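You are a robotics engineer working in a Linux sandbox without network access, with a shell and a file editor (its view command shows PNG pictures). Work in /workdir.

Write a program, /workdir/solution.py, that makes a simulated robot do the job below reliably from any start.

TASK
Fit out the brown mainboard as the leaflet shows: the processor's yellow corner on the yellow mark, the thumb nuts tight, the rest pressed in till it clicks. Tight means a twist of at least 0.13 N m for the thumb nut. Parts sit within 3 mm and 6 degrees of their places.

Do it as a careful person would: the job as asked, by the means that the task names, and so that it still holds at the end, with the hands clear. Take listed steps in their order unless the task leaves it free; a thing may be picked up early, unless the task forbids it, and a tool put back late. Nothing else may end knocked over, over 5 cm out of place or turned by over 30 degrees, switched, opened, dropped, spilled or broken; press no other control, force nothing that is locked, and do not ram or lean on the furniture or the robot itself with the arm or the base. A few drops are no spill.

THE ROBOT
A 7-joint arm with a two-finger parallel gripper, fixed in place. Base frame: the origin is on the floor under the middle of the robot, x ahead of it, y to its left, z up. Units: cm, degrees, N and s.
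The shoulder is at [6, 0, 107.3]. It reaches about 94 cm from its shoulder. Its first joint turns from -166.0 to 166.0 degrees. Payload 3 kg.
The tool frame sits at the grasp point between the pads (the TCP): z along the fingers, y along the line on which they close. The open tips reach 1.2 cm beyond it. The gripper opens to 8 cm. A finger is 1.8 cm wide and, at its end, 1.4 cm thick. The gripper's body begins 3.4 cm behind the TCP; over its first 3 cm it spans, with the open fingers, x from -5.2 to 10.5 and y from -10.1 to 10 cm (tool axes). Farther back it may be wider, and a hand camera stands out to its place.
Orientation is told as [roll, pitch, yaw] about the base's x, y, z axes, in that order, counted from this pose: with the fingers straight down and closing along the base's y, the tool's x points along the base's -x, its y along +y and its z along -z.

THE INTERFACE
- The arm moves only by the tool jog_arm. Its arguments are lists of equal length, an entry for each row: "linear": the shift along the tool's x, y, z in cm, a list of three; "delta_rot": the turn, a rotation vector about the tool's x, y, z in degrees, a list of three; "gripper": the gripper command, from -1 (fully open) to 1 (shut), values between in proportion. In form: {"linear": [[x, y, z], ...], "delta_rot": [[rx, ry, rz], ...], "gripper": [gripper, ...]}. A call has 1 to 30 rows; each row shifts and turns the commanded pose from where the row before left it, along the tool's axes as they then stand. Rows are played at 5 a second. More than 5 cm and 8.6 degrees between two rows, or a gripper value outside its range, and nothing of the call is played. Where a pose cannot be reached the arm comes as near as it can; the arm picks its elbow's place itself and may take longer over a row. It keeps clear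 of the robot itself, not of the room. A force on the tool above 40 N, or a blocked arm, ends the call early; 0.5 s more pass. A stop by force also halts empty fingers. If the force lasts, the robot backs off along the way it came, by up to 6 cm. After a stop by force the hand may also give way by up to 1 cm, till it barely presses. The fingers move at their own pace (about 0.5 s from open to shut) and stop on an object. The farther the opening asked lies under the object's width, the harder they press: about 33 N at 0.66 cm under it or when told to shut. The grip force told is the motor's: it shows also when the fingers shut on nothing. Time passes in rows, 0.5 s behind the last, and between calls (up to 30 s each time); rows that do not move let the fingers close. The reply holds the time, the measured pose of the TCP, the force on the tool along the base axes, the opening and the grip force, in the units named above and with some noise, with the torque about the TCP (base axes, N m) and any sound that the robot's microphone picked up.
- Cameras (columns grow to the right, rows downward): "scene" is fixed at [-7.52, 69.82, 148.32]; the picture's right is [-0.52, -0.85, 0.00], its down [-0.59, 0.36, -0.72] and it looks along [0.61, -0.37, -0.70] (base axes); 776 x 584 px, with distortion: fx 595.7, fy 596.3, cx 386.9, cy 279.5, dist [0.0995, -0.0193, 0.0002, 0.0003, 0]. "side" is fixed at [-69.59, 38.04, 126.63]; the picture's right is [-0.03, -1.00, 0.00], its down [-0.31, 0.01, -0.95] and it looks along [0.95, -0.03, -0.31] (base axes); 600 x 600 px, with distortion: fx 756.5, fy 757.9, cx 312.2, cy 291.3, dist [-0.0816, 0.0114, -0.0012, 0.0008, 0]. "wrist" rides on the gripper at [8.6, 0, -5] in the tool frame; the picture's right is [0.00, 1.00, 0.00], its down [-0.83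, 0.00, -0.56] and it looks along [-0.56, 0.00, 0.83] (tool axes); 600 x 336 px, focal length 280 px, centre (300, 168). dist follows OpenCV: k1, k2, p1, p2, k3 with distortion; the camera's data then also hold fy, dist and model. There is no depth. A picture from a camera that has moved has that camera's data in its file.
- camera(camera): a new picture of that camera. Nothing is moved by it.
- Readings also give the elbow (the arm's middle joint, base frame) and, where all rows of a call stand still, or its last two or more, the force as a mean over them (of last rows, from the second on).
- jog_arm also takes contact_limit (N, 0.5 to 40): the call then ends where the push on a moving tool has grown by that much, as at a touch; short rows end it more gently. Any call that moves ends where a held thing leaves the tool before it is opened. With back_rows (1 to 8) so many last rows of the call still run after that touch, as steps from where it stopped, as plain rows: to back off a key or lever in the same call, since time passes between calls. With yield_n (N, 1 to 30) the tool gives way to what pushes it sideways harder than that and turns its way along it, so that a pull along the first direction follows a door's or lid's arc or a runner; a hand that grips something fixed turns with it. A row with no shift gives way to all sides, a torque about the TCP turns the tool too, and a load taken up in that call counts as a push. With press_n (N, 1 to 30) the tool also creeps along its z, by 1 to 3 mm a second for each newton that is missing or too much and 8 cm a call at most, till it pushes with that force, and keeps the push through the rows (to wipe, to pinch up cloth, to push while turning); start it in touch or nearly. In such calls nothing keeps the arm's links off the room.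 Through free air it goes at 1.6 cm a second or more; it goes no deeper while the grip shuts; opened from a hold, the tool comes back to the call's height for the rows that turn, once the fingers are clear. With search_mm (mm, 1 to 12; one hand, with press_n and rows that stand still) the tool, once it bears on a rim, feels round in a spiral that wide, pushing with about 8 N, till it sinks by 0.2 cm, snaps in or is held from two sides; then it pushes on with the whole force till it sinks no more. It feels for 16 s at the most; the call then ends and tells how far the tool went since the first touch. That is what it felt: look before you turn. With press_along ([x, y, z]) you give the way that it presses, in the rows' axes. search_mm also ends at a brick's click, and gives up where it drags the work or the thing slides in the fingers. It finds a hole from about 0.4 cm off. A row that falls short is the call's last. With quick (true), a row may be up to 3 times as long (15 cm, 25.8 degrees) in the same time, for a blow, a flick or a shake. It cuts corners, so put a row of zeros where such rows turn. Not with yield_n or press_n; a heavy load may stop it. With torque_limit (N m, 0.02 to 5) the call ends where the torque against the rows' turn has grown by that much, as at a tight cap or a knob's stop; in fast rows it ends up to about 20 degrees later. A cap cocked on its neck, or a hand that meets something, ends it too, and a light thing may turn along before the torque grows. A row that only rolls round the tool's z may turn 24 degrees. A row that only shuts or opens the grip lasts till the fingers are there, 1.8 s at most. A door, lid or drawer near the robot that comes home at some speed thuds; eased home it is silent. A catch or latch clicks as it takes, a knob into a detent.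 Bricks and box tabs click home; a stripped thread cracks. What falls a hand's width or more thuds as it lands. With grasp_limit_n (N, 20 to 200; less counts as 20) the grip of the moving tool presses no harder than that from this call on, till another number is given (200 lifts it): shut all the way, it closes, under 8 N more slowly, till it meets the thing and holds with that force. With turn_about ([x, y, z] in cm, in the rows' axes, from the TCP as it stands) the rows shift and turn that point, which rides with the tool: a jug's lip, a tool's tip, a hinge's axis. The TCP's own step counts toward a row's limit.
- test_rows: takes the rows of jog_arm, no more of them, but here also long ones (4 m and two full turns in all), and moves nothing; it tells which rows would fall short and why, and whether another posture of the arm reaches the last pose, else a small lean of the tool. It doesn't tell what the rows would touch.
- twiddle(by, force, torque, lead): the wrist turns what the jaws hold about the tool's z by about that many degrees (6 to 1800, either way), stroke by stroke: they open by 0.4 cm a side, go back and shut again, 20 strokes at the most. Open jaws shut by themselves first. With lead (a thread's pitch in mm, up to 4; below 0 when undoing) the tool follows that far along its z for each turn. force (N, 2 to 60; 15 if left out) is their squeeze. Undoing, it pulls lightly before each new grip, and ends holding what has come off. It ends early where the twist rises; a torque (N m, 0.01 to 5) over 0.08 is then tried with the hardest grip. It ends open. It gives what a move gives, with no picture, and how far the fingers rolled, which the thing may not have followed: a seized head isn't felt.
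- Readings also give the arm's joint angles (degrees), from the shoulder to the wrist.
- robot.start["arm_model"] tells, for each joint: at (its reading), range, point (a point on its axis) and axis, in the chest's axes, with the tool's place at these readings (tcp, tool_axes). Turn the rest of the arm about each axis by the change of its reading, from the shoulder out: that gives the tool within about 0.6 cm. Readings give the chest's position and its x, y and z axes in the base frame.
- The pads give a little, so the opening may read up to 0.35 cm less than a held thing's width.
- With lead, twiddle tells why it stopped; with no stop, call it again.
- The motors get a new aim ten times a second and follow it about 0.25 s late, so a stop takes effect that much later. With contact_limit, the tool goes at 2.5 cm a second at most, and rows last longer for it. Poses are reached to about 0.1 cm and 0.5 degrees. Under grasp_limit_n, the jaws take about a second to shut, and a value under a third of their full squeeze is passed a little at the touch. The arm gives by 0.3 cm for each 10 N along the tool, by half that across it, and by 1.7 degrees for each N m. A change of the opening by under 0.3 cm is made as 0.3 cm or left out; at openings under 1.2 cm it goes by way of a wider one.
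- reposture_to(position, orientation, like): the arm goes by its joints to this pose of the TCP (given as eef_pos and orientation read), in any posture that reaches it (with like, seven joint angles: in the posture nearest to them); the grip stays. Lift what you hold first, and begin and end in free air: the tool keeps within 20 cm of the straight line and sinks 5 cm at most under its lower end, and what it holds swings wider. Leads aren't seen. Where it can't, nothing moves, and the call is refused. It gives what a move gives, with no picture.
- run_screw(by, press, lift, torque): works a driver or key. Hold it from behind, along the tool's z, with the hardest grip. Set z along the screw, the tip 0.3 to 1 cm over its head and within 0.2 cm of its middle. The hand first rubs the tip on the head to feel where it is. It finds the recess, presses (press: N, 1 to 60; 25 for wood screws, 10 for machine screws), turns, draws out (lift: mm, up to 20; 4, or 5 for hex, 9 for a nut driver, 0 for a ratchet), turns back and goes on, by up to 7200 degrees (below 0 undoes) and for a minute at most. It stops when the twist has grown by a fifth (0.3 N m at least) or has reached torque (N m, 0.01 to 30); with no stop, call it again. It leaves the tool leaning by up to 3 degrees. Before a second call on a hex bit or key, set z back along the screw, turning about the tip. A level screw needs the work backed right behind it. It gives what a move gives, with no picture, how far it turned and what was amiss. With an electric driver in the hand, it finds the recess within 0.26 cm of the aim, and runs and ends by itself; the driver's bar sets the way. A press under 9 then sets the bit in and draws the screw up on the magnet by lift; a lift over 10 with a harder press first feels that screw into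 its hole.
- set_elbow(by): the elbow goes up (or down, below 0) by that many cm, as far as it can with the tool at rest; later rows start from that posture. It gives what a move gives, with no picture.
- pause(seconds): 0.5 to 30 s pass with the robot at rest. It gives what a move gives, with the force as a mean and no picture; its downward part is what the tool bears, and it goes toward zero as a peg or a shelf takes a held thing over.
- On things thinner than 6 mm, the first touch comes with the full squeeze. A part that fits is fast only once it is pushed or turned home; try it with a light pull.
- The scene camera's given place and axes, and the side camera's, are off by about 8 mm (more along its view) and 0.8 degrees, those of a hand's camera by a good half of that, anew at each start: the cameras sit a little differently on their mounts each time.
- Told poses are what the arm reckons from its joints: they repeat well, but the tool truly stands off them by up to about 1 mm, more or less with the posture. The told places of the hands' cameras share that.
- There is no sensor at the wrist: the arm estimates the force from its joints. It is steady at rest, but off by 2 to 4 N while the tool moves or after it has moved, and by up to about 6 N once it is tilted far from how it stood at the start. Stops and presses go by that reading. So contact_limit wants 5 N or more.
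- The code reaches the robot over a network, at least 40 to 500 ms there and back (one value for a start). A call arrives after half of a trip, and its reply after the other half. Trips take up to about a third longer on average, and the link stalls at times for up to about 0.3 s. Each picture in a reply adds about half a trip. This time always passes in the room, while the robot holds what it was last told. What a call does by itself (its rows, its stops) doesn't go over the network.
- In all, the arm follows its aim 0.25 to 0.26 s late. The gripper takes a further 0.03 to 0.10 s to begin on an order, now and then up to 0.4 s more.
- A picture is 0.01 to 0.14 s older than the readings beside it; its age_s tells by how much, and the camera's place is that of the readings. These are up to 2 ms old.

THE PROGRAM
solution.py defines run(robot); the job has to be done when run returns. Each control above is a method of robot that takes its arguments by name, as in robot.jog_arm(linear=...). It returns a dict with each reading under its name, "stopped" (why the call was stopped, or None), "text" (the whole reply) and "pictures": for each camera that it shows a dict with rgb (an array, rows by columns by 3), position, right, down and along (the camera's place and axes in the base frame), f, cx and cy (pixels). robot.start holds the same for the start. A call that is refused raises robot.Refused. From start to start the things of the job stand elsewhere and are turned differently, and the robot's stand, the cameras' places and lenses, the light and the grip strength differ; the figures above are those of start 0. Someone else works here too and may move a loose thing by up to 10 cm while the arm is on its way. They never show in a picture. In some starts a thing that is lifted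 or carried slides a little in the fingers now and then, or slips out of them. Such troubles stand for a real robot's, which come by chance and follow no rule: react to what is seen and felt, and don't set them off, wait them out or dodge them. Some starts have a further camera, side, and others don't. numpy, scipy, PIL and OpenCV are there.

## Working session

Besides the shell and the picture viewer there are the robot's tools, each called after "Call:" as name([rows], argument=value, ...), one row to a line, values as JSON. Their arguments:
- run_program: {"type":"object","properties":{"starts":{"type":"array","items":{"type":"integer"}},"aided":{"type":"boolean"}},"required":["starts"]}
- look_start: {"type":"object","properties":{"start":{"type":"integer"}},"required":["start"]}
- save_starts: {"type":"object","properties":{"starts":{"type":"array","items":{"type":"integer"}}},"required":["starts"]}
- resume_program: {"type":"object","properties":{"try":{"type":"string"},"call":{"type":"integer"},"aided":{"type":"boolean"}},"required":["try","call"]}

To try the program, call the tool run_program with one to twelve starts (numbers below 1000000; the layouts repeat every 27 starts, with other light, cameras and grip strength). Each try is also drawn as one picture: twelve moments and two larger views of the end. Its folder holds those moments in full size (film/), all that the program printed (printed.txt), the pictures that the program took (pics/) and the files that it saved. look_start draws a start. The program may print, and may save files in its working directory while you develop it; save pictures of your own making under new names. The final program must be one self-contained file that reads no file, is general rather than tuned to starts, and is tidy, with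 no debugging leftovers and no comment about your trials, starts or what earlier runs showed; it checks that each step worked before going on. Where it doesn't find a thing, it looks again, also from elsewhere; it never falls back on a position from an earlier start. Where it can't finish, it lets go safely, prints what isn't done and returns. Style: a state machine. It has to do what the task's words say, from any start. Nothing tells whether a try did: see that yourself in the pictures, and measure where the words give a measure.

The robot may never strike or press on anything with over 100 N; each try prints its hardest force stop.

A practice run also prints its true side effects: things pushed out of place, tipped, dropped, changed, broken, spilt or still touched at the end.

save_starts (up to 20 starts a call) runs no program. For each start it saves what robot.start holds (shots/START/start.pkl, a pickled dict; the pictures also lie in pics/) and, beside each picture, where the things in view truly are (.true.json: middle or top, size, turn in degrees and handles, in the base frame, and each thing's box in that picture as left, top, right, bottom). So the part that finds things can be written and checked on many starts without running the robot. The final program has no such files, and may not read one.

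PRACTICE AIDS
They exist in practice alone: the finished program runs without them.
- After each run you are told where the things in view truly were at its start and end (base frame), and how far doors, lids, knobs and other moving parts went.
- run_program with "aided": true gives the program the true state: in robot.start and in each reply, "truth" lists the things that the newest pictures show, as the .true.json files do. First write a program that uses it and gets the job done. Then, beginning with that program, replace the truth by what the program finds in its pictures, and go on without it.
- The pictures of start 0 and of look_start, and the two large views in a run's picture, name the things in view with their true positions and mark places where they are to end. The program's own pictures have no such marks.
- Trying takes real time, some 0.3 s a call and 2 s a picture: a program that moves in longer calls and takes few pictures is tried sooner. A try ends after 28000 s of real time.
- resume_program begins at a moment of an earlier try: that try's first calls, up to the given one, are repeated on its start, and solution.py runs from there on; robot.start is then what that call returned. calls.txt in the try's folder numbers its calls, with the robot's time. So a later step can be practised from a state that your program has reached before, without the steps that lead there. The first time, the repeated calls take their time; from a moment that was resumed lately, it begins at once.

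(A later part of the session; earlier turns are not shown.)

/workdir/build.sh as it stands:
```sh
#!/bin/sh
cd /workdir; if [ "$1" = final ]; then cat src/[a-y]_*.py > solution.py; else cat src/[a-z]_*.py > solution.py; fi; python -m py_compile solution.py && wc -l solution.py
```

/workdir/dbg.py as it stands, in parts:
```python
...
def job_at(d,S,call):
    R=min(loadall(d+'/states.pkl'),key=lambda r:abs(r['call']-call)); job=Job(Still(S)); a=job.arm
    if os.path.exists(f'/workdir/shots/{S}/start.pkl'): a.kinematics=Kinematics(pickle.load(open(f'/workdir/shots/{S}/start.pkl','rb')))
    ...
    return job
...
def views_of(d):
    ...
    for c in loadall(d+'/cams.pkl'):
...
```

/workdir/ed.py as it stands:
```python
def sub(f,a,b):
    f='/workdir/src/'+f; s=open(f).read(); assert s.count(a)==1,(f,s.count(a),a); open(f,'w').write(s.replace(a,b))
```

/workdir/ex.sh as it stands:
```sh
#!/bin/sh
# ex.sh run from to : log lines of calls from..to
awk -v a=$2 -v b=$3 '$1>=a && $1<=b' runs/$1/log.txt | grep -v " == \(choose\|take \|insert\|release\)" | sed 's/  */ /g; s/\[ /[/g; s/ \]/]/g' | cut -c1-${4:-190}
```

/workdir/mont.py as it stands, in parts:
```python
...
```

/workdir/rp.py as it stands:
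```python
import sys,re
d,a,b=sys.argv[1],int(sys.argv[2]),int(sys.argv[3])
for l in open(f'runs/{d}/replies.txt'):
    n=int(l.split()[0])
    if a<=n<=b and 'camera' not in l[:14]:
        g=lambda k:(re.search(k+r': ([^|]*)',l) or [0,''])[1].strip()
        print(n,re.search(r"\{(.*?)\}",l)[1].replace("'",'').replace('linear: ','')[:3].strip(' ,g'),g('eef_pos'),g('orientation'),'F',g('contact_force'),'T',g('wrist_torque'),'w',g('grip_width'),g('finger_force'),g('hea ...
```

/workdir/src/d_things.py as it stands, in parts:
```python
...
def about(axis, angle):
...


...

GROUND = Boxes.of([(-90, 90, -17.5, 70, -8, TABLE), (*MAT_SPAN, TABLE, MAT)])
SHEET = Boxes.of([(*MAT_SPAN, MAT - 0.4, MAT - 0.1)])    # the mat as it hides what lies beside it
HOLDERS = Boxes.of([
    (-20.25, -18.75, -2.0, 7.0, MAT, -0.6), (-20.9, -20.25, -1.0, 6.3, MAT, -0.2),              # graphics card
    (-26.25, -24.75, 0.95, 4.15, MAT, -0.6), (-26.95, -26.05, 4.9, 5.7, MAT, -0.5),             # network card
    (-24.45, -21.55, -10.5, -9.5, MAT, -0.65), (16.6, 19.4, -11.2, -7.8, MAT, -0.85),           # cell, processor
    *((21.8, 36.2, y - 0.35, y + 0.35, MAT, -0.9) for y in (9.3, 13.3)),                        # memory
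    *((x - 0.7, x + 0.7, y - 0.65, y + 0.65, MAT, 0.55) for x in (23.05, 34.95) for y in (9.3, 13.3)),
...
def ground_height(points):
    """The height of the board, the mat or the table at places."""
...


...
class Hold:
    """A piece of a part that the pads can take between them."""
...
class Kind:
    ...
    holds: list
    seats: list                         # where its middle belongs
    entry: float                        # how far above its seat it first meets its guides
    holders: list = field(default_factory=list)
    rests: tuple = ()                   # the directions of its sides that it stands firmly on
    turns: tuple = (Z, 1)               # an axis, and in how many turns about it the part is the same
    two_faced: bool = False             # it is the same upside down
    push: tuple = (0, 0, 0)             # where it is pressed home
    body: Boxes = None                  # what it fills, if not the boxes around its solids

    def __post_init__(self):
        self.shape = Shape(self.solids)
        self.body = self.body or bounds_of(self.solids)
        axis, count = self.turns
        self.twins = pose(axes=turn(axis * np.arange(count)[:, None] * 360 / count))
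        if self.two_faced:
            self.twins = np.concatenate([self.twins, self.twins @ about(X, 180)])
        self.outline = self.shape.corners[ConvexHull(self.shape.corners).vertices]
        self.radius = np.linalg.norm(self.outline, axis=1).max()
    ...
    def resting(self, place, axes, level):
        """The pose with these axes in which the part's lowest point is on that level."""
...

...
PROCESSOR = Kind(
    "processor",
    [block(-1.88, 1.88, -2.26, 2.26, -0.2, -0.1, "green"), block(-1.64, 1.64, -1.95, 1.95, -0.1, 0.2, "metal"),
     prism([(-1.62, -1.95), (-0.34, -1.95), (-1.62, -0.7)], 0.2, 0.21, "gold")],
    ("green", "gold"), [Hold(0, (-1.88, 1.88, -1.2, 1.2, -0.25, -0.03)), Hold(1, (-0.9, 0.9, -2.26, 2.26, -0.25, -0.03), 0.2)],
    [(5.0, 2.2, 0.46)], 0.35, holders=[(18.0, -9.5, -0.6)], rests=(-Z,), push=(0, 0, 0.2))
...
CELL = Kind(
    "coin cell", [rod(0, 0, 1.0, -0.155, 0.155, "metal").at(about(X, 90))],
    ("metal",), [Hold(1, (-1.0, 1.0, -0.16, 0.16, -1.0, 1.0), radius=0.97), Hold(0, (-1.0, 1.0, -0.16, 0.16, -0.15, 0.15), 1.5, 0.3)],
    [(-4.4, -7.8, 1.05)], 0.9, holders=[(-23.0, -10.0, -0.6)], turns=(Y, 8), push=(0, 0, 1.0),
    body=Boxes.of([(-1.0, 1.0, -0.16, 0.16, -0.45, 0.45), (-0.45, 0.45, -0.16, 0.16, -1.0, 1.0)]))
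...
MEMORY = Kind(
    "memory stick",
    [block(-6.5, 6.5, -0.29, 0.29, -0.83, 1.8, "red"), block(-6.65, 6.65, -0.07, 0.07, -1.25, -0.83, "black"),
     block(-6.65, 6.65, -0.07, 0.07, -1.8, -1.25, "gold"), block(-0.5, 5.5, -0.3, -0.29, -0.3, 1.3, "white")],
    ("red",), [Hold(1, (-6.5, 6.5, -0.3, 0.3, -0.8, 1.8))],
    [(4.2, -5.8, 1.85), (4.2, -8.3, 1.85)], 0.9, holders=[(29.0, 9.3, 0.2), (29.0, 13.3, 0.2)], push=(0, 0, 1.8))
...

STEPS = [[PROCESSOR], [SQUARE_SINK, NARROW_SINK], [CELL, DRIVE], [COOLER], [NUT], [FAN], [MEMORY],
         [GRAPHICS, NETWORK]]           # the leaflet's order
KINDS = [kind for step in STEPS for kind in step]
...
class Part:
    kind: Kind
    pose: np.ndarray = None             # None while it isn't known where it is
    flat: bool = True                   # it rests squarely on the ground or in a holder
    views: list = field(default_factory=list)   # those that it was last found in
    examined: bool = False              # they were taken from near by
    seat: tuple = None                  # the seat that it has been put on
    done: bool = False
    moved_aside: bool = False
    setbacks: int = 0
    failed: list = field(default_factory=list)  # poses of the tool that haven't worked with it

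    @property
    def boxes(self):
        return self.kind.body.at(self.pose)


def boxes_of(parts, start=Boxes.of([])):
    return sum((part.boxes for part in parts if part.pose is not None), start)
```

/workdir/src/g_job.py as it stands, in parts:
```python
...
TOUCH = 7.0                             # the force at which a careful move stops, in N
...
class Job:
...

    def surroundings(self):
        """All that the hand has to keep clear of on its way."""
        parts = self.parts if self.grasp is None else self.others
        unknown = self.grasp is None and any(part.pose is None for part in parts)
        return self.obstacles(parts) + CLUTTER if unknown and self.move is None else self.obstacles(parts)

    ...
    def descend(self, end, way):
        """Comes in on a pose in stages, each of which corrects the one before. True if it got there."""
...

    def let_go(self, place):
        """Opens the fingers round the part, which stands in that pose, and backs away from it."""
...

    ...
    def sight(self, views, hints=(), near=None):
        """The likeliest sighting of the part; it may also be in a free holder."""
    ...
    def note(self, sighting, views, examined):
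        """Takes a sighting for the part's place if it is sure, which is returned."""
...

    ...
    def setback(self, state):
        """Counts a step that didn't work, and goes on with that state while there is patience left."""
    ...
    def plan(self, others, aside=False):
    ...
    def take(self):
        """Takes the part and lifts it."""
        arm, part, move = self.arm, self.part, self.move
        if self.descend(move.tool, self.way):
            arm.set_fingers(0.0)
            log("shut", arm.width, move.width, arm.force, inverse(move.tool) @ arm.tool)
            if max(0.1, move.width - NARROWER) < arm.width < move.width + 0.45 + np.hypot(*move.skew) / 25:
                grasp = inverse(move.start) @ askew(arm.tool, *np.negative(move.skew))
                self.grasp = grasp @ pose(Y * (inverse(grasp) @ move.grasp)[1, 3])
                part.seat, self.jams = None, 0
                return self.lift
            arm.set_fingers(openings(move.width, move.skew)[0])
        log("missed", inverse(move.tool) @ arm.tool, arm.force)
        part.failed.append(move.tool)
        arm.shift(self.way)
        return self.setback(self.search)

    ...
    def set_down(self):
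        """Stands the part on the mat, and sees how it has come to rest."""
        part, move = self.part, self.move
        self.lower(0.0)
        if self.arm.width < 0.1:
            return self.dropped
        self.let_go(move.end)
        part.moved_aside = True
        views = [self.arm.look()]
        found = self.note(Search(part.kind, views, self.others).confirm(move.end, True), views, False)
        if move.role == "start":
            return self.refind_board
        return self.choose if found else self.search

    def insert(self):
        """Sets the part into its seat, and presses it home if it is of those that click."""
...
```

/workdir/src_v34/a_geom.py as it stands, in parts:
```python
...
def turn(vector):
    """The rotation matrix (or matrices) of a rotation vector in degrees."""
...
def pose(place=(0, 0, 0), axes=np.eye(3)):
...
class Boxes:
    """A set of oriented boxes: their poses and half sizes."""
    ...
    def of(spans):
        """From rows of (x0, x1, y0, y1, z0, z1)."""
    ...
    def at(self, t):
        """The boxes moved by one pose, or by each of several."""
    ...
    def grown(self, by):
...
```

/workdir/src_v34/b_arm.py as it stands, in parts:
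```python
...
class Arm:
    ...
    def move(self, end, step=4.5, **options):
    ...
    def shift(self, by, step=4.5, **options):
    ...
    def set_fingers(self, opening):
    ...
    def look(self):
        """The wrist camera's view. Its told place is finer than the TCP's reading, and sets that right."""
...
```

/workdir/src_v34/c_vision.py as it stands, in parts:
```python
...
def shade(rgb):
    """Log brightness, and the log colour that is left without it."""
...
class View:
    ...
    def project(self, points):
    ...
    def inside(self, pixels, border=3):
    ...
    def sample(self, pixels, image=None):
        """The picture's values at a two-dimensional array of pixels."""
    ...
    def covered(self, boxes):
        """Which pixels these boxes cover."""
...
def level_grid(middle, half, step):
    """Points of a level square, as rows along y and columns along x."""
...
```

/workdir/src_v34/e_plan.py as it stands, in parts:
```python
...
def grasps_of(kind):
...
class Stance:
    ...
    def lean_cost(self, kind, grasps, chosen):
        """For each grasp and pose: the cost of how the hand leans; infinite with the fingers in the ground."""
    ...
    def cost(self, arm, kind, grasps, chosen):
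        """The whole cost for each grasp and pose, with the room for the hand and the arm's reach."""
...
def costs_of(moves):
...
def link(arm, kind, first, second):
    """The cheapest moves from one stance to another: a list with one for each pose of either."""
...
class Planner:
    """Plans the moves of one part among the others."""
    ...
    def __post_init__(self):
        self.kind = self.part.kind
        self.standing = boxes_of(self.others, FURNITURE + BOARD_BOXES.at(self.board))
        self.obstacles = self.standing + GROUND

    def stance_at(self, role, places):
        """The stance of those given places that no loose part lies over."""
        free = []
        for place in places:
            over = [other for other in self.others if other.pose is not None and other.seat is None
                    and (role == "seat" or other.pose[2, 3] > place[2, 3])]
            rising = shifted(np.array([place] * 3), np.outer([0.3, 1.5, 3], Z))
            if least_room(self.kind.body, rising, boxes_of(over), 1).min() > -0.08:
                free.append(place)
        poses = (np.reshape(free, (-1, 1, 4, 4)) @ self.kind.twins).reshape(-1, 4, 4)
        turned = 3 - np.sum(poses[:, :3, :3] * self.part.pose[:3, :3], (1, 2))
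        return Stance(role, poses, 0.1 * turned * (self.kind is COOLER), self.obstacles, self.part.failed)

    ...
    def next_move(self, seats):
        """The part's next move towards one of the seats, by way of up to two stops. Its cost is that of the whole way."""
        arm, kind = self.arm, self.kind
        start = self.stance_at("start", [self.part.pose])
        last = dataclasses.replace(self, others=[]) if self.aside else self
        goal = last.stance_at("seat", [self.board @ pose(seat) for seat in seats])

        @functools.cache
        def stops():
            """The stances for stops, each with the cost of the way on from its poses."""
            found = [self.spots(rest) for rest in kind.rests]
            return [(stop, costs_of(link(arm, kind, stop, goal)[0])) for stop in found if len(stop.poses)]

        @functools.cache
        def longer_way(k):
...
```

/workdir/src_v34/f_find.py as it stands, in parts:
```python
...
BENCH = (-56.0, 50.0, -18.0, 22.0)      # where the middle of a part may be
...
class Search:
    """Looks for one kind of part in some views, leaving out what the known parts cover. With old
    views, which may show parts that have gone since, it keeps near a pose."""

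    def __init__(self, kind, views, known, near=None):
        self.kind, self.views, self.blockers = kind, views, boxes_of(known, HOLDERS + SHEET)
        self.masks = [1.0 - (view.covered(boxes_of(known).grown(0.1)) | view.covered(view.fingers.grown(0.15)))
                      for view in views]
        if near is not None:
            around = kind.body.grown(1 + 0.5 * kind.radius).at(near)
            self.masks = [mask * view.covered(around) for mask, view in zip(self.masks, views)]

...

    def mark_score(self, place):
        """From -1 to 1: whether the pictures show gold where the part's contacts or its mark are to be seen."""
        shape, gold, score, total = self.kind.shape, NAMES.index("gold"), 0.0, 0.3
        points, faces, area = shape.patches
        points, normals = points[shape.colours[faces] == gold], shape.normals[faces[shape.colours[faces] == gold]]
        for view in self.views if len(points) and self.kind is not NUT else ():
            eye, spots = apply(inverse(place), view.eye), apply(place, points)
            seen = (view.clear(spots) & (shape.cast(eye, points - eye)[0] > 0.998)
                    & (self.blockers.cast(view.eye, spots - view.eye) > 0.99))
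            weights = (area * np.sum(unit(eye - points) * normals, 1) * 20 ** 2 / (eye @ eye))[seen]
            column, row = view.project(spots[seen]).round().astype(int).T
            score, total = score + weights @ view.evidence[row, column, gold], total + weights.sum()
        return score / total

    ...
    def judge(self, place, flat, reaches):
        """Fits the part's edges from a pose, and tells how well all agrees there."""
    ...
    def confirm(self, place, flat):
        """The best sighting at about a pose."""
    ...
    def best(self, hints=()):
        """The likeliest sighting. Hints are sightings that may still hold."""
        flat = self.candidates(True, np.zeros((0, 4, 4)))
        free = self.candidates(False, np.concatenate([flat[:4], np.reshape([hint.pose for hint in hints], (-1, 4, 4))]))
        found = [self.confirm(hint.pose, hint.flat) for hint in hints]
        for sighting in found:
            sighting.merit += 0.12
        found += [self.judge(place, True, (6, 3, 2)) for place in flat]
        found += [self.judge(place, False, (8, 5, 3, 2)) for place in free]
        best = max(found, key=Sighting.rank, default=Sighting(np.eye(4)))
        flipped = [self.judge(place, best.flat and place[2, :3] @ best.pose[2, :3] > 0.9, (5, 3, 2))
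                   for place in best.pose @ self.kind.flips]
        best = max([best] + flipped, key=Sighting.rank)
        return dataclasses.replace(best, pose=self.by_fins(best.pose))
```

```bash
cd /workdir && sh ex.sh 036_start77 384 530 170 | grep -v "hover2\| board "
```

```text
384 t0 plan graphics card cost 1.2 skew (0, 0) w 1.6 at [0.02 3.08 0.26] lean 1 yaw 178 -> seat [-6.3 3.2 3.4] lean 0 yaw 0
384 t0 == approach graphics card
386 t901 #1 hover [sup 0.73 col 0.54 m 1.69 flat at [-19.3 -2.7 1.9] up [0. -0. 1.]] d [0.07 -0.04 0.04]r[0.1 -0. 0.2]
390 t908 shut 1.67 1.65 [-0.14 -0.57 -0.4] [-0.01 -0.03 0.03]r[0.1 0.4 -0.]
390 t908 == lift graphics card
400 t935 pulled [-0.04 0.21 -1.99] [-0.29 3.67 -14.9] 1.65
403 t952 pulled [-0.01 0.3 -1.73] [0.2 3.75 -15.4] 1.65
406 t970 pulled [0.01 0.35 -1.55] [0.56 2.54 -17.] 1.65
409 t988 pulled [0.01 0.38 -1.41] [0.42 2.54 -17.3] 1.65
411 t1005 pulled [0.08 0.4 -1.26] [0.49 2.19 -16.8] 1.67
413 t1022 pulled [0.09 0.43 -1.1] [1.69 2.97 -16.5] 1.67
416 t1040 pulled [0.29 0.59 -0.76] [7.92 -1.12 -17.9] 1.70
418 t1050 !! stopped: the force on the tool passed its limit at 40 N (the readings are from after the stop); the commanded pose is now the measured one
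418 t1050 pulled [0.25 0.67 -0.59] [-3.89 -1.35 -1.3] 1.65
424 t1056 lifted [0.57 0.01 -0.07]r[1. -0.8 -0.6] [-3.46 -1.35 -2.2] 1.65
424 t1056 == carry graphics card
427 t1064 #2 in hand [sup 0.80 n 100 at [-6.31 3.27 4.98]] d [-0.09 0.08 -0.98]r[10.8 -0.1 -0.5] 1 0.30 1.67
427 t1064 == carry graphics card
429 t1066 #3 in hand [sup 0.83 n 102 at [-6.32 3.18 5.87]] d [0. 0. -0.]r[-0. -0. 0.] 0 0.83 1.65
434 t1073 lowered [-0.07 -0.05 -0.28]r[0. 0.2 -0.3] [0.49 0.5 0.2] False
444 t1084 pushed [-0.12 0.02 -0.48]r[0.6 -0.1 -0.3] [-0.06 -2.19 28.1] False
451 t1092 #6 sits [sup 0.43 n 267 at [-6.22 2.97 3.48]] d [-0. -0.12 0.03]r[0.7 -0.6 0.3]
451 t1092 == press graphics card
463 t1109 pressed [-0.3 -0.05 0.39]r[0.5 -0.6 0.1] [-1.97 -3.25 32.3] False
468 t1114 == search graphics card
475 t1129 #7 sight [sup 0.71 col 0.67 m 2.14 flat at [-6.7 3.1 3.3] up [0. 0. 1.]] graphics card
479 t1139 #8 sight [sup 0.83 col 0.63 m 2.36 flat at [-6.6 3. 3.3] up [0.1 0. 1.]] graphics card
479 t1139 plan graphics card cost 1.0 skew (0, 0) w 1.6 at [0.02 3.08 0.26] lean 5 yaw -1 -> seat [-6.3 3.2 3.4] lean 0 yaw 0
479 t1139 == approach graphics card
481 t1146 #9 hover [sup 0.87 col 0.58 m 1.84 flat at [-6.6 3. 3.3] up [0.1 -0. 1.]] d [-0.03 -0.06 0.07]r[-0.1 0.1 0.]
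485 t1158 shut 1.67 1.65 [-2.33 0.35 2.] [-0.07 -0.1 0.02]r[0.1 -0.5 0.]
485 t1158 == lift graphics card
486 t1161 lifted [-0.01 0.08 -0.03]r[-0.1 0. 0.1] [-2.54 -1.98 -0.6] 1.67
486 t1161 == carry graphics card
488 t1162 #10 in hand [sup 0.71 n 110 at [-6.26 3.19 5.77]] d [-0. -0. -0.08]r[0.1 -0. -0.] 0 0.71 1.67
493 t1169 lowered [-0.02 -0.03 0.47]r[0.1 0.2 0.1] [-2.4 -4.81 -0.7] False
502 t1178 pushed [-0.07 -0.08 -0.13]r[0.1 0.1 -0.1] [0.36 -3.89 16.7] True
506 t1184 plan network card cost 8.2 skew (0, 0) w 5.0 at [-1.02 0.45 0.55] lean 30 yaw -133 -> seat [-11.5 7.6 2.8] lean 60 yaw 90
506 t1184 == approach network card
509 t1196 #12 hover [sup 0.86 col 0.24 m 1.63 flat at [-28.5 -5.2 -0.9] up [-1. 0. -0.]] d [0.04 -0.01 -0.01]r[0.1 -0. 0.]
513 t1203 shut 4.91 5.01 [-1.77 -0.5 1.5] [0. 0.03 0.01]r[-0.3 0.2 -0.2]
513 t1203 == lift network card
514 t1206 lifted [-0.02 -0.01 0.]r[-0. 0. -0.] [-2.47 -0.92 -0.7] 4.91
514 t1206 == carry network card
516 t1211 #13 in hand [sup 0.79 n 217 at [-11.47 7.57 5.23]] d [-0.02 0.01 0.]r[0. 0. -0.1] 0 0.79 4.91
521 t1219 lowered [-0. -0. -0.03]r[0.2 -0.1 -0.2] [-1.06 -0.78 4.3] False
524 t1222 pushed [0.01 0.03 -0.12]r[0.2 -0.3 -0.4] [1.07 -3.46 17.8] True
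528 t1227 == finish network card
```

```bash
cd /workdir && sh ex.sh 036_start77 424 530 170 | grep " board "; python rp.py 036_start77 410 444 | cut -c1-150; rm -f view/m.jpg; python mont.py view/m.jpg 4 0.8 runs/036_start77/o00[1-8].jpg
```

```text
429 t1066 #4 board [sup 0.90 n 319 at [0.04 -0.17 0.01]] d [0.04 -0.17 0.01]r[-0. 0. -0.2] 0.90 0.90
451 t1092 #5 board [sup 0.91 n 396 at [0.04 -0.14 -0.]] d [0.04 -0.14 -0.]r[-0. 0. -0.2] 0.91 0.91
488 t1162 #11 board [sup 0.86 n 234 at [0.06 -0.16 0.03]] d [0.06 -0.16 0.03]r[-0. 0. -0.2] 0.86 0.89
516 t1211 #14 board [sup 0.86 n 367 at [-0.06 -0.2 -0.02]] d [-0.06 -0.2 -0.02]r[0. -0. -0.2] 0.86 0.87
410 2 [33.05, 48.51, 78.25] [-1.1, -0.4, -136.5] F [1.9, 2.1, -20.1] T [0.24, 0.41, 0.03] w 1.65 36.0  
411 sec [33.11, 48.48, 78.39] [-1.3, -0.3, -136.5] F [1.9, 1.2, -16.8] T [0.32, 0.49, 0.04] w 1.67 36.2  
412 2 [33.11, 48.49, 78.4] [-1.2, -0.3, -136.5] F [3.8, 2.7, -20.3] T [0.3, 0.49, 0.05] w 1.67 36.7  
413 sec [33.14, 48.49, 78.55] [-1.4, -0.3, -136.5] F [3.3, 0.9, -16.5] T [0.4, 0.54, 0.03] w 1.67 36.0  
414 2 [33.14, 48.49, 78.56] [-1.5, -0.3, -136.5] F [3.2, 1.3, -18.0] T [0.43, 0.58, 0.03] w 1.67 35.8  
415 2 [33.14, 48.5, 78.58] [-1.3, -0.4, -136.5] F [0.7, -3.5, -24.1] T [0.37, 0.54, -0.01] w 1.67 35.9  
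416 sec [33.39, 48.46, 78.89] [-1.6, -0.2, -135.9] F [4.8, -6.4, -17.9] T [0.5, 0.6, 0.37] w 1.7 36.9  
417 2 [33.4, 48.45, 78.9] [-1.7, -0.2, -135.9] F [5.0, -3.9, -19.0] T [0.55, 0.61, 0.37] w 1.7 36.0  
418 sec [33.42, 48.55, 79.06] [-1.8, 0.1, -135.9] F [-3.7, 1.8, -1.3] T [-0.19, -0.35, 0.06] w 1.65 35.9  the force on the tool passed its limit a
419 2 [33.37, 48.45, 79.13] [-1.8, 0.0, -135.9] F [-3.4, 2.1, -1.4] T [-0.12, -0.25, -0.02] w 1.65 36.0  
420 2 [33.37, 48.46, 79.28] [-1.8, 0.0, -135.9] F [-3.2, 1.6, -1.6] T [-0.06, -0.22, -0.04] w 1.65 35.7  
421 2 [33.26, 48.54, 79.37] [-1.8, 0.0, -135.9] F [-3.4, 2.3, -1.5] T [-0.19, -0.2, -0.11] w 1.65 36.0  
422 2 [33.28, 48.54, 79.54] [-1.8, 0.0, -135.9] F [-3.8, 2.4, -2.6] T [-0.15, -0.29, -0.05] w 1.65 35.8  
423 2 [33.17, 48.55, 79.59] [-1.8, 0.0, -135.9] F [-2.8, 2.2, -2.8] T [-0.09, -0.21, -0.07] w 1.65 36.2  
424 2 [33.19, 48.64, 79.73] [-1.8, 0.0, -135.9] F [-3.4, 1.5, -2.2] T [-0.08, -0.32, -0.02] w 1.65 36.4  
425 30 [50.52, 47.45, 84.8] [-0.2, 0.4, 45.1] F [-2.0, -0.4, -4.0] T [0.16, -0.21, 0.01] w 1.67 35.6  
426 3 [50.61, 47.38, 81.24] [-0.2, 0.4, 45.2] F [-0.9, 0.0, -1.5] T [0.12, -0.18, -0.1] w 1.67 36.4  
428 4 [50.69, 47.46, 81.58] [0.1, 11.3, 45.2] F [-2.1, 1.2, -2.5] T [0.08, -0.08, -0.09] w 1.65 35.9  
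430 2 [50.67, 47.31, 80.84] [0.1, 11.3, 45.2] F [-2.8, 2.2, -1.5] T [-0.04, -0.26, 0.07] w 1.65 35.9  
431 2 [50.66, 47.29, 80.49] [0.1, 11.3, 45.2] F [-1.8, 2.0, -0.3] T [0.0, -0.23, 0.03] w 1.65 36.1  
432 2 [50.72, 47.29, 80.24] [-0.1, 11.0, 45.5] F [-0.6, 0.7, 0.0] T [0.14, -0.07, 0.0] w 1.65 35.9  
433 3 [50.7, 47.28, 79.82] [-0.1, 11.0, 45.5] F [-0.7, 0.3, 0.5] T [0.17, -0.15, 0.02] w 1.65 35.2  
434 6 [50.61, 47.3, 78.9] [0.3, 11.2, 45.0] F [0.7, 0.0, 0.2] T [0.34, -0.01, -0.1] w 1.65 36.2  
435 2 [50.63, 47.32, 78.85] [0.2, 11.1, 45.0] F [0.3, -0.9, 2.8] T [0.42, -0.08, -0.12] w 1.65 35.8  
436 2 [50.62, 47.31, 78.85] [0.2, 11.1, 45.0] F [0.2, -1.0, 3.4] T [0.45, -0.14, -0.1] w 1.65 36.4  
437 2 [50.62, 47.32, 78.83] [0.2, 11.1, 45.0] F [-1.2, -2.2, 7.1] T [0.46, -0.09, -0.05] w 1.65 35.9  
438 2 [50.63, 47.33, 78.8] [0.2, 11.0, 45.0] F [-0.9, -1.6, 10.3] T [0.42, -0.01, -0.08] w 1.65 36.0  
439 2 [50.63, 47.37, 78.77] [0.1, 11.0, 45.0] F [-2.4, -3.0, 14.9] T [0.29, 0.01, -0.09] w 1.65 35.8  
440 2 [50.63, 47.38, 78.76] [0.1, 11.0, 45.0] F [-3.9, -4.8, 19.4] T [0.27, 0.03, -0.11] w 1.65 36.2  
441 2 [50.62, 47.38, 78.74] [-0.2, 10.9, 44.9] F [-3.0, -4.1, 24.0] T [0.18, -0.06, -0.04] w 1.65 36.2  
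442 2 [50.62, 47.39, 78.74] [-0.2, 10.9, 44.9] F [-3.7, -5.1, 26.2] T [0.16, -0.07, -0.08] w 1.65 36.0  
443 2 [50.62, 47.38, 78.73] [-0.1, 10.8, 44.9] F [-3.8, -3.6, 27.4] T [0.15, -0.03, -0.04] w 1.65 35.7  
444 2 [50.61, 47.38, 78.73] [-0.1, 10.6, 44.9] F [-1.6, -1.5, 28.1] T [0.16, -0.03, -0.08] w 1.65 36.1  
```

View /workdir/view/m.jpg

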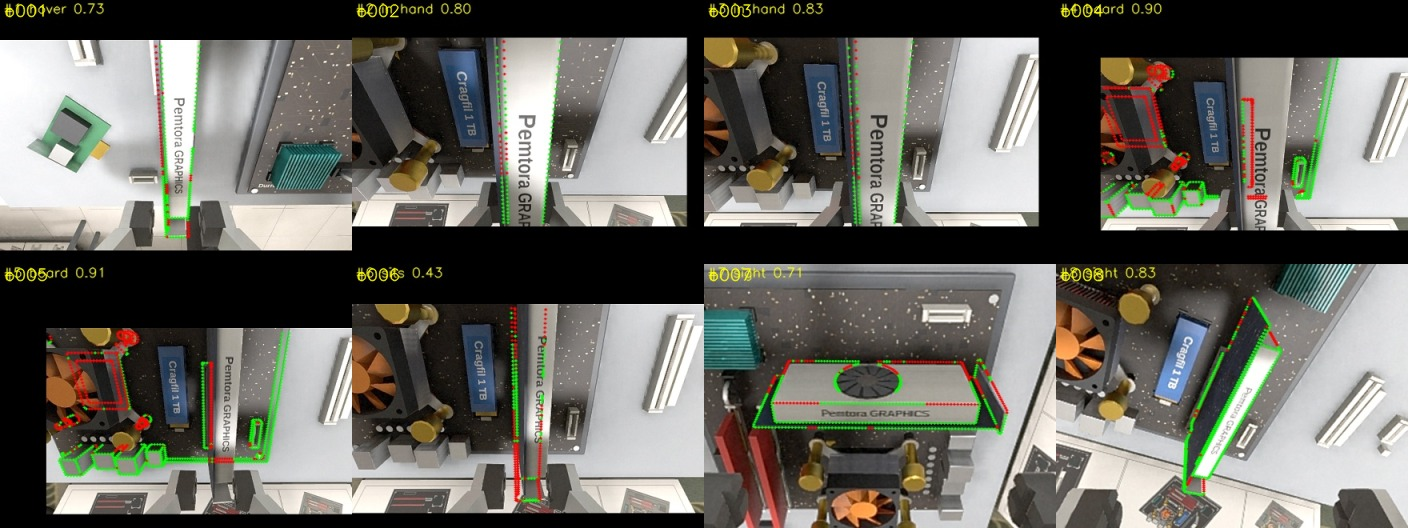

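```bash
cd /workdir && cp -r src src_v36 && cat > /tmp/e.py <<'EOF'
import sys; sys.path.insert(0,'/workdir')
from ed import sub
sub('d_things.py', '''    body: Boxes = None                  # what it fills, if not the boxes around its solids
''', '''    body: Boxes = None                  # what it fills, if not the boxes around its solids
    props: list = None                  # poses from which it slides upright when it is let go
''')
sub('d_things.py', '''    ("metal",), [Hold(1, (-1.0, 1.0, -0.16, 0.16, -1.0, 1.0), radius=0.97), Hold(0, (-1.0, 1.0, -0.16, 0.16, -0.15, 0.15), 1.5, 0.3)],
''', '''    ("metal",), [Hold(1, (-1.0, 1.0, -0.16, 0.16, -1.0, 1.0), radius=0.97)],
''')
sub('d_things.py', '''
STEPS = [[PROCESSOR]''', '''
# Thin parts that have fallen flat can be taken only by their edges. The cell is then stood in its holder's mouth.
# A stick is laid across the cheeks of a holder, from where it tips into a steep slant.
LYING = {
    CELL: dataclasses.replace(CELL, holds=[Hold(0, (-1.0, 1.0, -0.5, 0.5, -0.4, 0.4), 0, 0.06)], rests=(Y,),
                              props=[pose((-23.0, -10.0, 0.1)) @ about(Z, yaw) for yaw in (0, 180)]),
    MEMORY: dataclasses.replace(MEMORY, holds=[Hold(2, (-6.5, 6.5, -0.3, 0.3, -1.8, 1.8), 0, 0.5)], rests=(Y, -Y),
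                                props=[pose((29.0, y, 0.84), turn(X * side * 90)) @ about(Z, yaw)
                                       for y, side in ((10.6, 1), (12.0, -1)) for yaw in (0, 180)]),
}

STEPS = [[PROCESSOR]''')
sub('d_things.py', '''    failed: list = field(default_factory=list)  # poses of the tool that haven't worked with it

''', '''    failed: list = field(default_factory=list)  # poses of the tool that haven't worked with it
    absent: Boxes = None                # where it seemed to be and was not

    @property
    def lying(self):
        return self.kind in LYING and abs(self.pose[2, 1]) > 0.78

''')
sub('e_plan.py', '''        self.kind = self.part.kind
''', '''        self.kind = LYING[self.part.kind] if self.part.lying else self.part.kind
''')
sub('e_plan.py', '''(role == "seat" or other.pose''', '''(role != "start" or other.pose''')
sub('e_plan.py', '''        goal = last.stance_at("seat", [self.board @ pose(seat) for seat in seats])
''', '''        goal = (last.stance_at("spot", kind.props) if kind.props else
                last.stance_at("seat", [self.board @ pose(seat) for seat in seats]))
''')
sub('f_find.py', '''    def mark_score(self, place):''', '''    def discs(self):
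        """Poses of the cell, lying flat, where the views show the most of a rim of its size."""
        step, radius = 0.125, 1.0
        grid = np.dstack(np.meshgrid(np.arange(*BENCH[:2], step), np.arange(*BENCH[2:], step), 0.0))
        grid[..., 2] = ground_height(grid) + 0.2
        around = level_grid(0 * Z, 1.5, step) @ [1, 1j, 0]
        ring = np.exp(-((np.abs(around) - radius) / step) ** 2) * np.exp(2j * np.angle(around))
        scores, counts = np.zeros((2, *grid.shape[:2]))
        for view, mask in zip(self.views, self.masks):
            pixels = view.project(grid)
            light = shade(view.sample(pixels))[0]
            slope = cv2.Sobel(light, -1, 1, 0) + 1j * cv2.Sobel(light, -1, 0, 1)
            seen = view.inside(pixels) * view.sample(pixels, mask)
            rims = seen * slope ** 2 / (np.abs(slope) ** 2 + 0.15 ** 2)
            scores += cv2.filter2D(rims.real, -1, ring.real) + cv2.filter2D(rims.imag, -1, ring.imag)
            counts += seen
        scores /= counts + 0.7
        peaks = np.flatnonzero(scores == cv2.dilate(scores, np.ones((9, 9))))
        spots = grid.reshape(-1, 3)[peaks[np.argsort(-scores.ravel()[peaks])[:8]]]
        return [CELL.resting(spot, turn(X * 90), ground_height(spot)) for spot in spots]

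    def mark_score(self, place):''')
sub('f_find.py', '''        found += [self.judge(place, True, (6, 3, 2)) for place in flat]
''', '''        found += [self.judge(place, True, (6, 3, 2)) for place in [*flat, *(self.discs() if self.kind is CELL else ())]]
''')
sub('f_find.py', '''    """Looks for one kind of part in some views, leaving out what the known parts cover. With old
''', '''    """Looks for one kind of part in some views, leaving out what the boxes of known things cover. With old
''')
sub('f_find.py', '''kind, views, boxes_of(known, HOLDERS + SHEET)
        self.masks = [1.0 - (view.covered(boxes_of(known).grown(0.1)) | view.covered(view.fingers.grown(0.15)))
                      for view in views]''', '''kind, views, known + HOLDERS + SHEET
        self.masks = [1.0 - (view.covered(known.grown(0.1)) | view.covered(view.fingers.grown(0.15))) for view in views]''')
EOF
python /tmp/e.py; grep -n "Search(" src/*.py; sed -n 1,40p t28.py
```

```text
src/g_job.py:126:        sighting = Search(kind, views, self.others, near).best([*hints, *(Sighting(place, True) for place in free)])
src/g_job.py:185:        change = inverse(place) @ Search(part.kind, [view], []).by_fins(place, 0.25)
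src/g_job.py:342:        here = Search(part.kind, [view], self.others).confirm(part.pose, part.flat)
src/g_job.py:348:        best = Search(part.kind, [view] + part.views, self.others, here.pose).best([here])
src/g_job.py:507:        found = self.note(Search(part.kind, views, self.others).confirm(move.end, True), views, False)
from dbg import *
import glob
want=sys.argv[3:] 
for d in sorted(glob.glob('runs/01[5-9]_*')+glob.glob('runs/0[2-9]?_*'))[int(sys.argv[1])::int(sys.argv[2])]:
    S=int(d.split('start')[1]); V=views_of(d); job=job_at(d,S,0); ref=[p.pose for p in job.parts]
    L=open(d+'/log.txt').read().split('\n'); a=int([l for l in L if '== survey' in l][0].split()[0]); b=int([l for l in L if ' sight ' in l][0].split()[0])
    sv=[V[c] for c in V if a<c<=b]; out=[]
    for p in job.parts:
        if not want or any(w in p.kind.name for w in want): p.pose=None
    for job.part in sorted(job.parts,key=lambda p:EASIEST_FIRST.index(p.kind)):
        if job.part.pose is not None: continue
        k=job.part.kind; free=[Sighting(pose(h),True) for h in k.holders if all(o.pose is None or o.kind is not k or gap(pose(h),o.pose)[0]>1 for o in job.others)]
        s=Search(k,sv,job.others).best(free); job.note(s,sv,False)
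        g=[gap(k.nearest(s.pose,r),r) for p,r in zip(job.parts,ref) if p.kind is k and r is not None]; g=min(g) if g else (9,9)
        if want or not s.sure or g[0]>.4 or g[1]>10: out.append(f"{k.name[:8]} {fmt(s)} d{g[0]:.1f}/{g[1]:.0f}")
    print(d[5:],*out,flush=True)
```

```bash
cd /workdir && cat > /tmp/e.py <<'EOF'
import sys; sys.path.insert(0,'/workdir')
from ed import sub
sub('d_things.py', '''    absent: Boxes = None                # where it seemed to be and was not
''', '''    mistaken: np.ndarray = None         # a pose that it seemed to be in and was not
''')
sub('g_job.py', '''    def surroundings(self):''', '''    def ruled_out(self):
        """Where the part is not to be looked for."""
        part = self.part
        return boxes_of(self.others) + Part(part.kind, part.mistaken).boxes.grown(0.6)

    def surroundings(self):''')
sub('d_things.py', '''        return self.kind.body.at(self.pose)


def boxes_of(parts, start=Boxes.of([])):
    return sum((part.boxes for part in parts if part.pose is not None), start)''', '''        return NOTHING if self.pose is None else self.kind.body.at(self.pose)


def boxes_of(parts, start=NOTHING):
    return sum((part.boxes for part in parts), start)''')
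sub('d_things.py', '''GROUND = Boxes''', '''NOTHING = Boxes.of([])
GROUND = Boxes''')
sub('g_job.py', 'Search(kind, views, self.others, near)', 'Search(kind, views, self.ruled_out(), near)')
sub('g_job.py', 'Search(part.kind, [view], []).by_fins', 'Search(part.kind, [view], NOTHING).by_fins')
sub('g_job.py', 'Search(part.kind, [view], self.others).confirm', 'Search(part.kind, [view], self.ruled_out()).confirm')
sub('g_job.py', 'Search(part.kind, [view] + part.views, self.others, here.pose)', 'Search(part.kind, [view] + part.views, self.ruled_out(), here.pose)')
sub('g_job.py', '''        self.let_go(move.end)
        part.moved_aside = True
        views = [self.arm.look()]
        found = self.note(Search(part.kind, views, self.others).confirm(move.end, True), views, False)
''', '''        lying = part.lying
        self.let_go(move.end)
        part.moved_aside, part.mistaken = True, None
        if lying:
            part.pose, self.clue = None, move.end[:3, 3]
            return self.setback(self.search)
        views = [self.arm.look()]
        found = self.note(Search(part.kind, views, self.ruled_out()).confirm(move.end, True), views, False)
''')
sub('g_job.py', '''        if self.descend(move.tool, self.way):
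            arm.set_fingers(0.0)
''', '''        if self.descend(move.tool, self.way):
            if part.lying:
                arm.shift(-0.4 * Z, 0.1, contact_limit=TOUCH)   # its edge is thin, so the tips feel for the ground
            arm.set_fingers(0.0)
''')
sub('g_job.py', '''                return self.lift
            arm.set_fingers(''', '''                return self.lift
            if arm.width < 0.1 and part.kind is CELL and not part.lying:
                part.mistaken = part.pose                       # an empty holder looks much like it
            arm.set_fingers(''')
EOF
python /tmp/e.py; ./build.sh; cat > t50.py <<'EOF'
from dbg import *
import time
d='runs/034_start71'; V=views_of(d)
j=job_at(d,71,180); j.part=p=next(q for q in j.parts if q.kind is CELL)
for calls in ([c for c in V if 170<c<=176],[c for c in V if 188<c<=194],[c for c in V if 206<c<=212]):
    views=[V[c] for c in calls]
    for p.mistaken in (None,pose(CELL.holders[0])):
        t=time.time(); s=j.sight(views); print(calls,round(time.time()-t))
    t=time.time(); print([tuple(q[:2,3].round(1)) for q in Search(CELL,views,j.ruled_out()).discs()],time.time()-t)
p.pose=s.pose; p.flat=True
t=time.time(); m=j.plan(j.others); print(time.time()-t)
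p.pose=m.end
t=time.time(); m=j.plan(j.others); print(time.time()-t)
EOF
OMP_NUM_THREADS=1 python t50.py 2>&1 | sed 's/np.float64//g'
```

```text
2258 solution.py
sight [sup 0.83 col 0.88 m 1.81 flat  at [-5.3 -9.7  0.1] up [ 0.  1. -0.]] coin cell
[172, 174, 176] 2
sight [sup 0.83 col 0.88 m 1.81 flat  at [-5.3 -9.7  0.1] up [ 0.  1. -0.]] coin cell
[172, 174, 176] 2
[((17.6), (-3.9)), ((3.8), (0.4)), ((8.6), (-14.6)), ((-5.2), (-9.6)), ((-7.0), (-8.5)), ((6.2), (0.4)), ((11.0), (-0.1)), ((-10.1), (-9.1))] 0.1328434944152832
sight [sup 0.80 col 0.82 m 1.62 flat  at [-5.3 -9.7  0.1] up [ 0.  1. -0.]] coin cell
[190, 192, 194] 2
sight [sup 0.80 col 0.82 m 1.62 flat  at [-5.3 -9.7  0.1] up [ 0.  1. -0.]] coin cell
[190, 192, 194] 2
[((-10.2), (-9.1)), ((-36.9), (-10.0)), ((-21.9), (-10.2)), ((-5.2), (-9.9)), ((-10.2), (-5.9)), ((-36.4), (5.9)), ((-10.2), (-5.2)), ((-11.1), (11.2))] 0.13750624656677246
sight [sup 0.68 col 0.73 m 1.64 flat  at [-23.  -10.   -0.6] up [-0.  0.  1.]] coin cell
[208, 210, 212] 2
sight [sup 0.85 col 0.82 m 1.67 flat  at [-5.4 -9.7  0.1] up [-0.  1.  0.]] coin cell
[208, 210, 212] 2
[((-10.4), (-9.2)), ((-36.9), (-10.0)), ((-10.2), (-5.2)), ((-5.2), (-9.8)), ((-36.4), (5.9)), ((-21.9), (-10.1)), ((-7.5), (-5.4)), ((3.1), (-0.5))] 0.13899898529052734
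plan coin cell NONE
2.476729154586792
Traceback (most recent call last):
  File "/workdir/t50.py", line 13, in <module>
    t=time.time(); m=j.plan(j.others); print(time.time()-t)
                     ~~~~~~^^^^^^^^^^
  File "solution.py", line 1829, in plan
    move = Planner(self.arm, self.part, others, self.board, aside).next_move(self.free_seats(self.part.kind))
           ~~~~~~~^^^^^^^^^^^^^^^^^^^^^^^^^^^^^^^^^^^^^^^^^^^^^^^^
  File "<string>", line 8, in __init__
  File "solution.py", line 1110, in __post_init__
    self.kind = LYING[self.part.kind] if self.part.lying else self.part.kind
                                         ^^^^^^^^^^^^^^^
  File "solution.py", line 891, in lying
    return self.kind in LYING and abs(self.pose[2, 1]) > 0.78
                                      ~~~~~~~~~^^^^^^
TypeError: 'NoneType' object is not subscriptable
```

```bash
cd /workdir && python - <<'EOF'
from ed import sub
sub('f_find.py','''            scores += cv2.filter2D(rims.real, -1, ring.real) + cv2.filter2D(rims.imag, -1, ring.imag)
''','''            scores += seen * (cv2.filter2D(rims.real, -1, ring.real) + cv2.filter2D(rims.imag, -1, ring.imag))
''')
EOF
./build.sh; cat > t51.py <<'EOF'
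from dbg import *
import time
d='runs/034_start71'; V=views_of(d)
j=job_at(d,71,180); j.part=p=next(q for q in j.parts if q.kind is CELL)
for calls in ([c for c in V if 170<c<=176],[c for c in V if 188<c<=194],[c for c in V if 206<c<=212]):
    views=[V[c] for c in calls]
    print([q[:2,3].round(1).tolist() for q in Search(CELL,views,j.ruled_out()).discs()])
p.pose=CELL.resting([-5.35,-9.7],turn(X*90),0); p.flat=True
P=Planner(j.arm,p,j.others,j.board); k=P.kind; g=grasps_of(k); print(len(g.costs), j.arm.shoulder)
st=P.stance_at('start',[p.pose]); sp=P.spots(Y); go=P.stance_at('spot',k.props); print(len(st.poses),len(sp.poses),len(go.poses))
ev=np.arange(len(g.costs))
for s in (st,sp,go):
    lc=s.lean_cost(k,g,ev); print(s.role,np.isfinite(lc).any(1).sum())
both=np.isfinite(sp.lean_cost(k,g,ev)).any(1)&np.isfinite(go.lean_cost(k,g,ev)).any(1); print('both',both.sum())
c=ev[both]; a=sp.cost(j.arm,k,g,c).min(1); b=go.cost(j.arm,k,g,c).min(1)
for i,x,y in zip(c,a,b):
    if np.isfinite(x) or np.isfinite(y): print(g.tools[i][:3,3],g.tools[i][:3,2],g.tools[i][:3,0],'%.1f %.1f %.1f'%(g.costs[i],x,y))
print(min(costs_of(link(j.arm,k,st,sp)[1])))
EOF
OMP_NUM_THREADS=1 python t51.py 2>&1 | head -70
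```

```text
2258 solution.py
[[-5.2, -9.6], [3.4, 12.8], [5.4, 13.4], [6.6, -13.5], [-17.6, 7.9], [-5.8, 11.9], [-2.5, -18.0], [-4.5, -18.0]]
[[-5.2, -9.9], [-20.6, -0.1], [-30.6, -18.0], [-41.8, -12.1], [-3.4, 12.1], [-21.1, -18.0], [-22.9, -18.0], [-25.2, -18.0]]
[[-5.2, -9.8], [-20.6, 0.0], [-22.5, -0.8], [-23.2, -18.0], [-21.4, -18.0], [-30.0, -18.0], [-24.6, -18.0], [-33.0, -18.0]]
20776 [-19.11 -53.79  32.26]
8 96 16
start 518
spot 518
spot 11732
both 184
[ 0.   -1.51  0.47] [ 0.    0.5  -0.87] [-0.    0.87  0.5 ] 2.9 5.1 inf
[ 0.   -1.45  0.37] [ 0.    0.5  -0.87] [-0.    0.87  0.5 ] 2.8 5.2 inf
[ 0.   -1.39  0.26] [ 0.    0.5  -0.87] [-0.    0.87  0.5 ] 2.7 5.5 inf
[ 0.   -1.33  0.16] [ 0.    0.5  -0.87] [-0.    0.87  0.5 ] 2.6 5.8 inf
[ 0.   -1.49  0.8 ] [ 0.    0.5  -0.87] [-0.    0.87  0.5 ] 2.9 5.1 inf
[ 0.   -1.43  0.69] [ 0.    0.5  -0.87] [-0.    0.87  0.5 ] 2.8 5.3 inf
[ 0.   -1.37  0.59] [ 0.    0.5  -0.87] [-0.    0.87  0.5 ] 2.6 5.5 inf
[ 0.   -1.31  0.48] [ 0.    0.5  -0.87] [-0.    0.87  0.5 ] 2.4 5.9 inf
[ 0.   -1.34  0.89] [ 0.    0.5  -0.87] [-0.    0.87  0.5 ] 2.8 5.7 inf
[ 0.   -1.28  0.78] [ 0.    0.5  -0.87] [-0.    0.87  0.5 ] 2.6 6.1 inf
[ 0.   -1.51  0.47] [ 0.    0.5  -0.87] [ 0.   -0.87 -0.5 ] 2.9 4.9 inf
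[ 0.   -1.45  0.37] [ 0.    0.5  -0.87] [ 0.   -0.87 -0.5 ] 2.8 5.1 inf
[ 0.   -1.39  0.26] [ 0.    0.5  -0.87] [ 0.   -0.87 -0.5 ] 2.7 5.4 inf
[ 0.   -1.33  0.16] [ 0.    0.5  -0.87] [ 0.   -0.87 -0.5 ] 2.6 5.8 inf
[ 0.   -1.49  0.8 ] [ 0.    0.5  -0.87] [ 0.   -0.87 -0.5 ] 2.9 4.9 inf
[ 0.   -1.43  0.69] [ 0.    0.5  -0.87] [ 0.   -0.87 -0.5 ] 2.8 5.2 inf
[ 0.   -1.37  0.59] [ 0.    0.5  -0.87] [ 0.   -0.87 -0.5 ] 2.6 5.5 inf
[ 0.   -1.31  0.48] [ 0.    0.5  -0.87] [ 0.   -0.87 -0.5 ] 2.4 5.9 inf
[ 0.   -1.34  0.89] [ 0.    0.5  -0.87] [ 0.   -0.87 -0.5 ] 2.8 5.6 inf
[ 0.   -1.28  0.78] [ 0.    0.5  -0.87] [ 0.   -0.87 -0.5 ] 2.6 6.1 inf
[ 0.   -1.54  0.24] [ 0.    0.61 -0.79] [-0.    0.79  0.61] 2.9 4.3 inf
[ 0.   -1.47  0.14] [ 0.    0.61 -0.79] [-0.    0.79  0.61] 2.7 4.6 inf
[ 0.   -1.4   0.05] [ 0.    0.61 -0.79] [-0.    0.79  0.61] 2.7 4.9 inf
[ 0.   -1.53  0.52] [ 0.    0.61 -0.79] [-0.    0.79  0.61] 2.9 4.4 inf
[ 0.   -1.46  0.42] [ 0.    0.61 -0.79] [-0.    0.79  0.61] 2.7 4.6 inf
[ 0.   -1.38  0.33] [ 0.    0.61 -0.79] [-0.    0.79  0.61] 2.5 5.0 inf
[ 0.   -1.46  0.72] [ 0.    0.61 -0.79] [-0.    0.79  0.61] 2.8 4.6 inf
[ 0.   -1.39  0.63] [ 0.    0.61 -0.79] [-0.    0.79  0.61] 2.6 5.0 inf
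[ 0.   -1.54  0.24] [ 0.    0.61 -0.79] [ 0.   -0.79 -0.61] 2.9 3.6 inf
[ 0.   -1.47  0.14] [ 0.    0.61 -0.79] [ 0.   -0.79 -0.61] 2.7 3.9 inf
[ 0.   -1.4   0.05] [ 0.    0.61 -0.79] [ 0.   -0.79 -0.61] 2.7 4.4 inf
[ 0.   -1.53  0.52] [ 0.    0.61 -0.79] [ 0.   -0.79 -0.61] 2.9 3.7 inf
[ 0.   -1.46  0.42] [ 0.    0.61 -0.79] [ 0.   -0.79 -0.61] 2.7 3.9 inf
[ 0.   -1.38  0.33] [ 0.    0.61 -0.79] [ 0.   -0.79 -0.61] 2.5 4.3 inf
[ 0.   -1.46  0.72] [ 0.    0.61 -0.79] [ 0.   -0.79 -0.61] 2.8 3.9 inf
[ 0.   -1.39  0.63] [ 0.    0.61 -0.79] [ 0.   -0.79 -0.61] 2.6 4.3 inf
[ 0.   -1.54  0.02] [ 0.    0.71 -0.71] [-0.    0.71  0.71] 2.8 3.7 inf
[ 0.   -1.46 -0.06] [ 0.    0.71 -0.71] [-0.    0.71  0.71] 2.7 4.1 inf
[ 0.   -1.55  0.28] [ 0.    0.71 -0.71] [-0.    0.71  0.71] 2.8 3.7 inf
[ 0.   -1.46  0.2 ] [ 0.    0.71 -0.71] [-0.    0.71  0.71] 2.6 4.1 inf
[ 0.   -1.55  0.54] [ 0.    0.71 -0.71] [-0.    0.71  0.71] 2.8 3.7 inf
[ 0.   -1.47  0.45] [ 0.    0.71 -0.71] [-0.    0.71  0.71] 2.6 4.0 inf
[ 0.   -1.38  0.37] [ 0.    0.71 -0.71] [-0.    0.71  0.71] 2.4 4.6 inf
[ 0.   -1.42  0.66] [ 0.    0.71 -0.71] [-0.    0.71  0.71] 2.7 4.3 inf
[ 0.   -1.54  0.02] [ 0.    0.71 -0.71] [ 0.   -0.71 -0.71] 2.8 3.0 inf
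[ 0.   -1.46 -0.06] [ 0.    0.71 -0.71] [ 0.   -0.71 -0.71] 2.7 3.4 inf
[ 0.   -1.55  0.28] [ 0.    0.71 -0.71] [ 0.   -0.71 -0.71] 2.8 3.0 inf
[ 0.   -1.46  0.2 ] [ 0.    0.71 -0.71] [ 0.   -0.71 -0.71] 2.6 3.4 inf
[ 0.   -1.55  0.54] [ 0.    0.71 -0.71] [ 0.   -0.71 -0.71] 2.8 3.0 inf
[ 0.   -1.47  0.45] [ 0.    0.71 -0.71] [ 0.   -0.71 -0.71] 2.6 3.4 inf
[ 0.   -1.38  0.37] [ 0.    0.71 -0.71] [ 0.   -0.71 -0.71] 2.4 3.9 inf
[ 0.   -1.42  0.66] [ 0.    0.71 -0.71] [ 0.   -0.71 -0.71] 2.7 3.6 inf
[ 0.   -1.55 -0.15] [ 0.    0.79 -0.61] [-0.    0.61  0.79] 2.8 3.1 inf
[ 0.   -1.63  0.13] [ 0.    0.79 -0.61] [-0.    0.61  0.79] 2.9 2.9 inf
[ 0.   -1.53  0.06] [ 0.    0.79 -0.61] [-0.    0.61  0.79] 2.7 3.2 inf
[ 0.   -1.44 -0.01] [ 0.    0.79 -0.61] [-0.    0.61  0.79] 2.5 3.7 inf
[ 0.   -1.6   0.34] [ 0.    0.79 -0.61] [-0.    0.61  0.79] 2.9 2.9 inf
[ 0.   -1.51  0.27] [ 0.    0.79 -0.61] [-0.    0.61  0.79] 2.7 3.3 inf
[ 0.   -1.41  0.19] [ 0.    0.79 -0.61] [-0.    0.61  0.79] 2.4 3.8 inf
[ 0.   -1.5   0.48] [ 0.    0.79 -0.61] [-0.    0.61  0.79] 2.7 3.3 inf
[ 0.   -1.4   0.41] [ 0.    0.79 -0.61] [-0.    0.61  0.79] 2.5 3.9 inf
```

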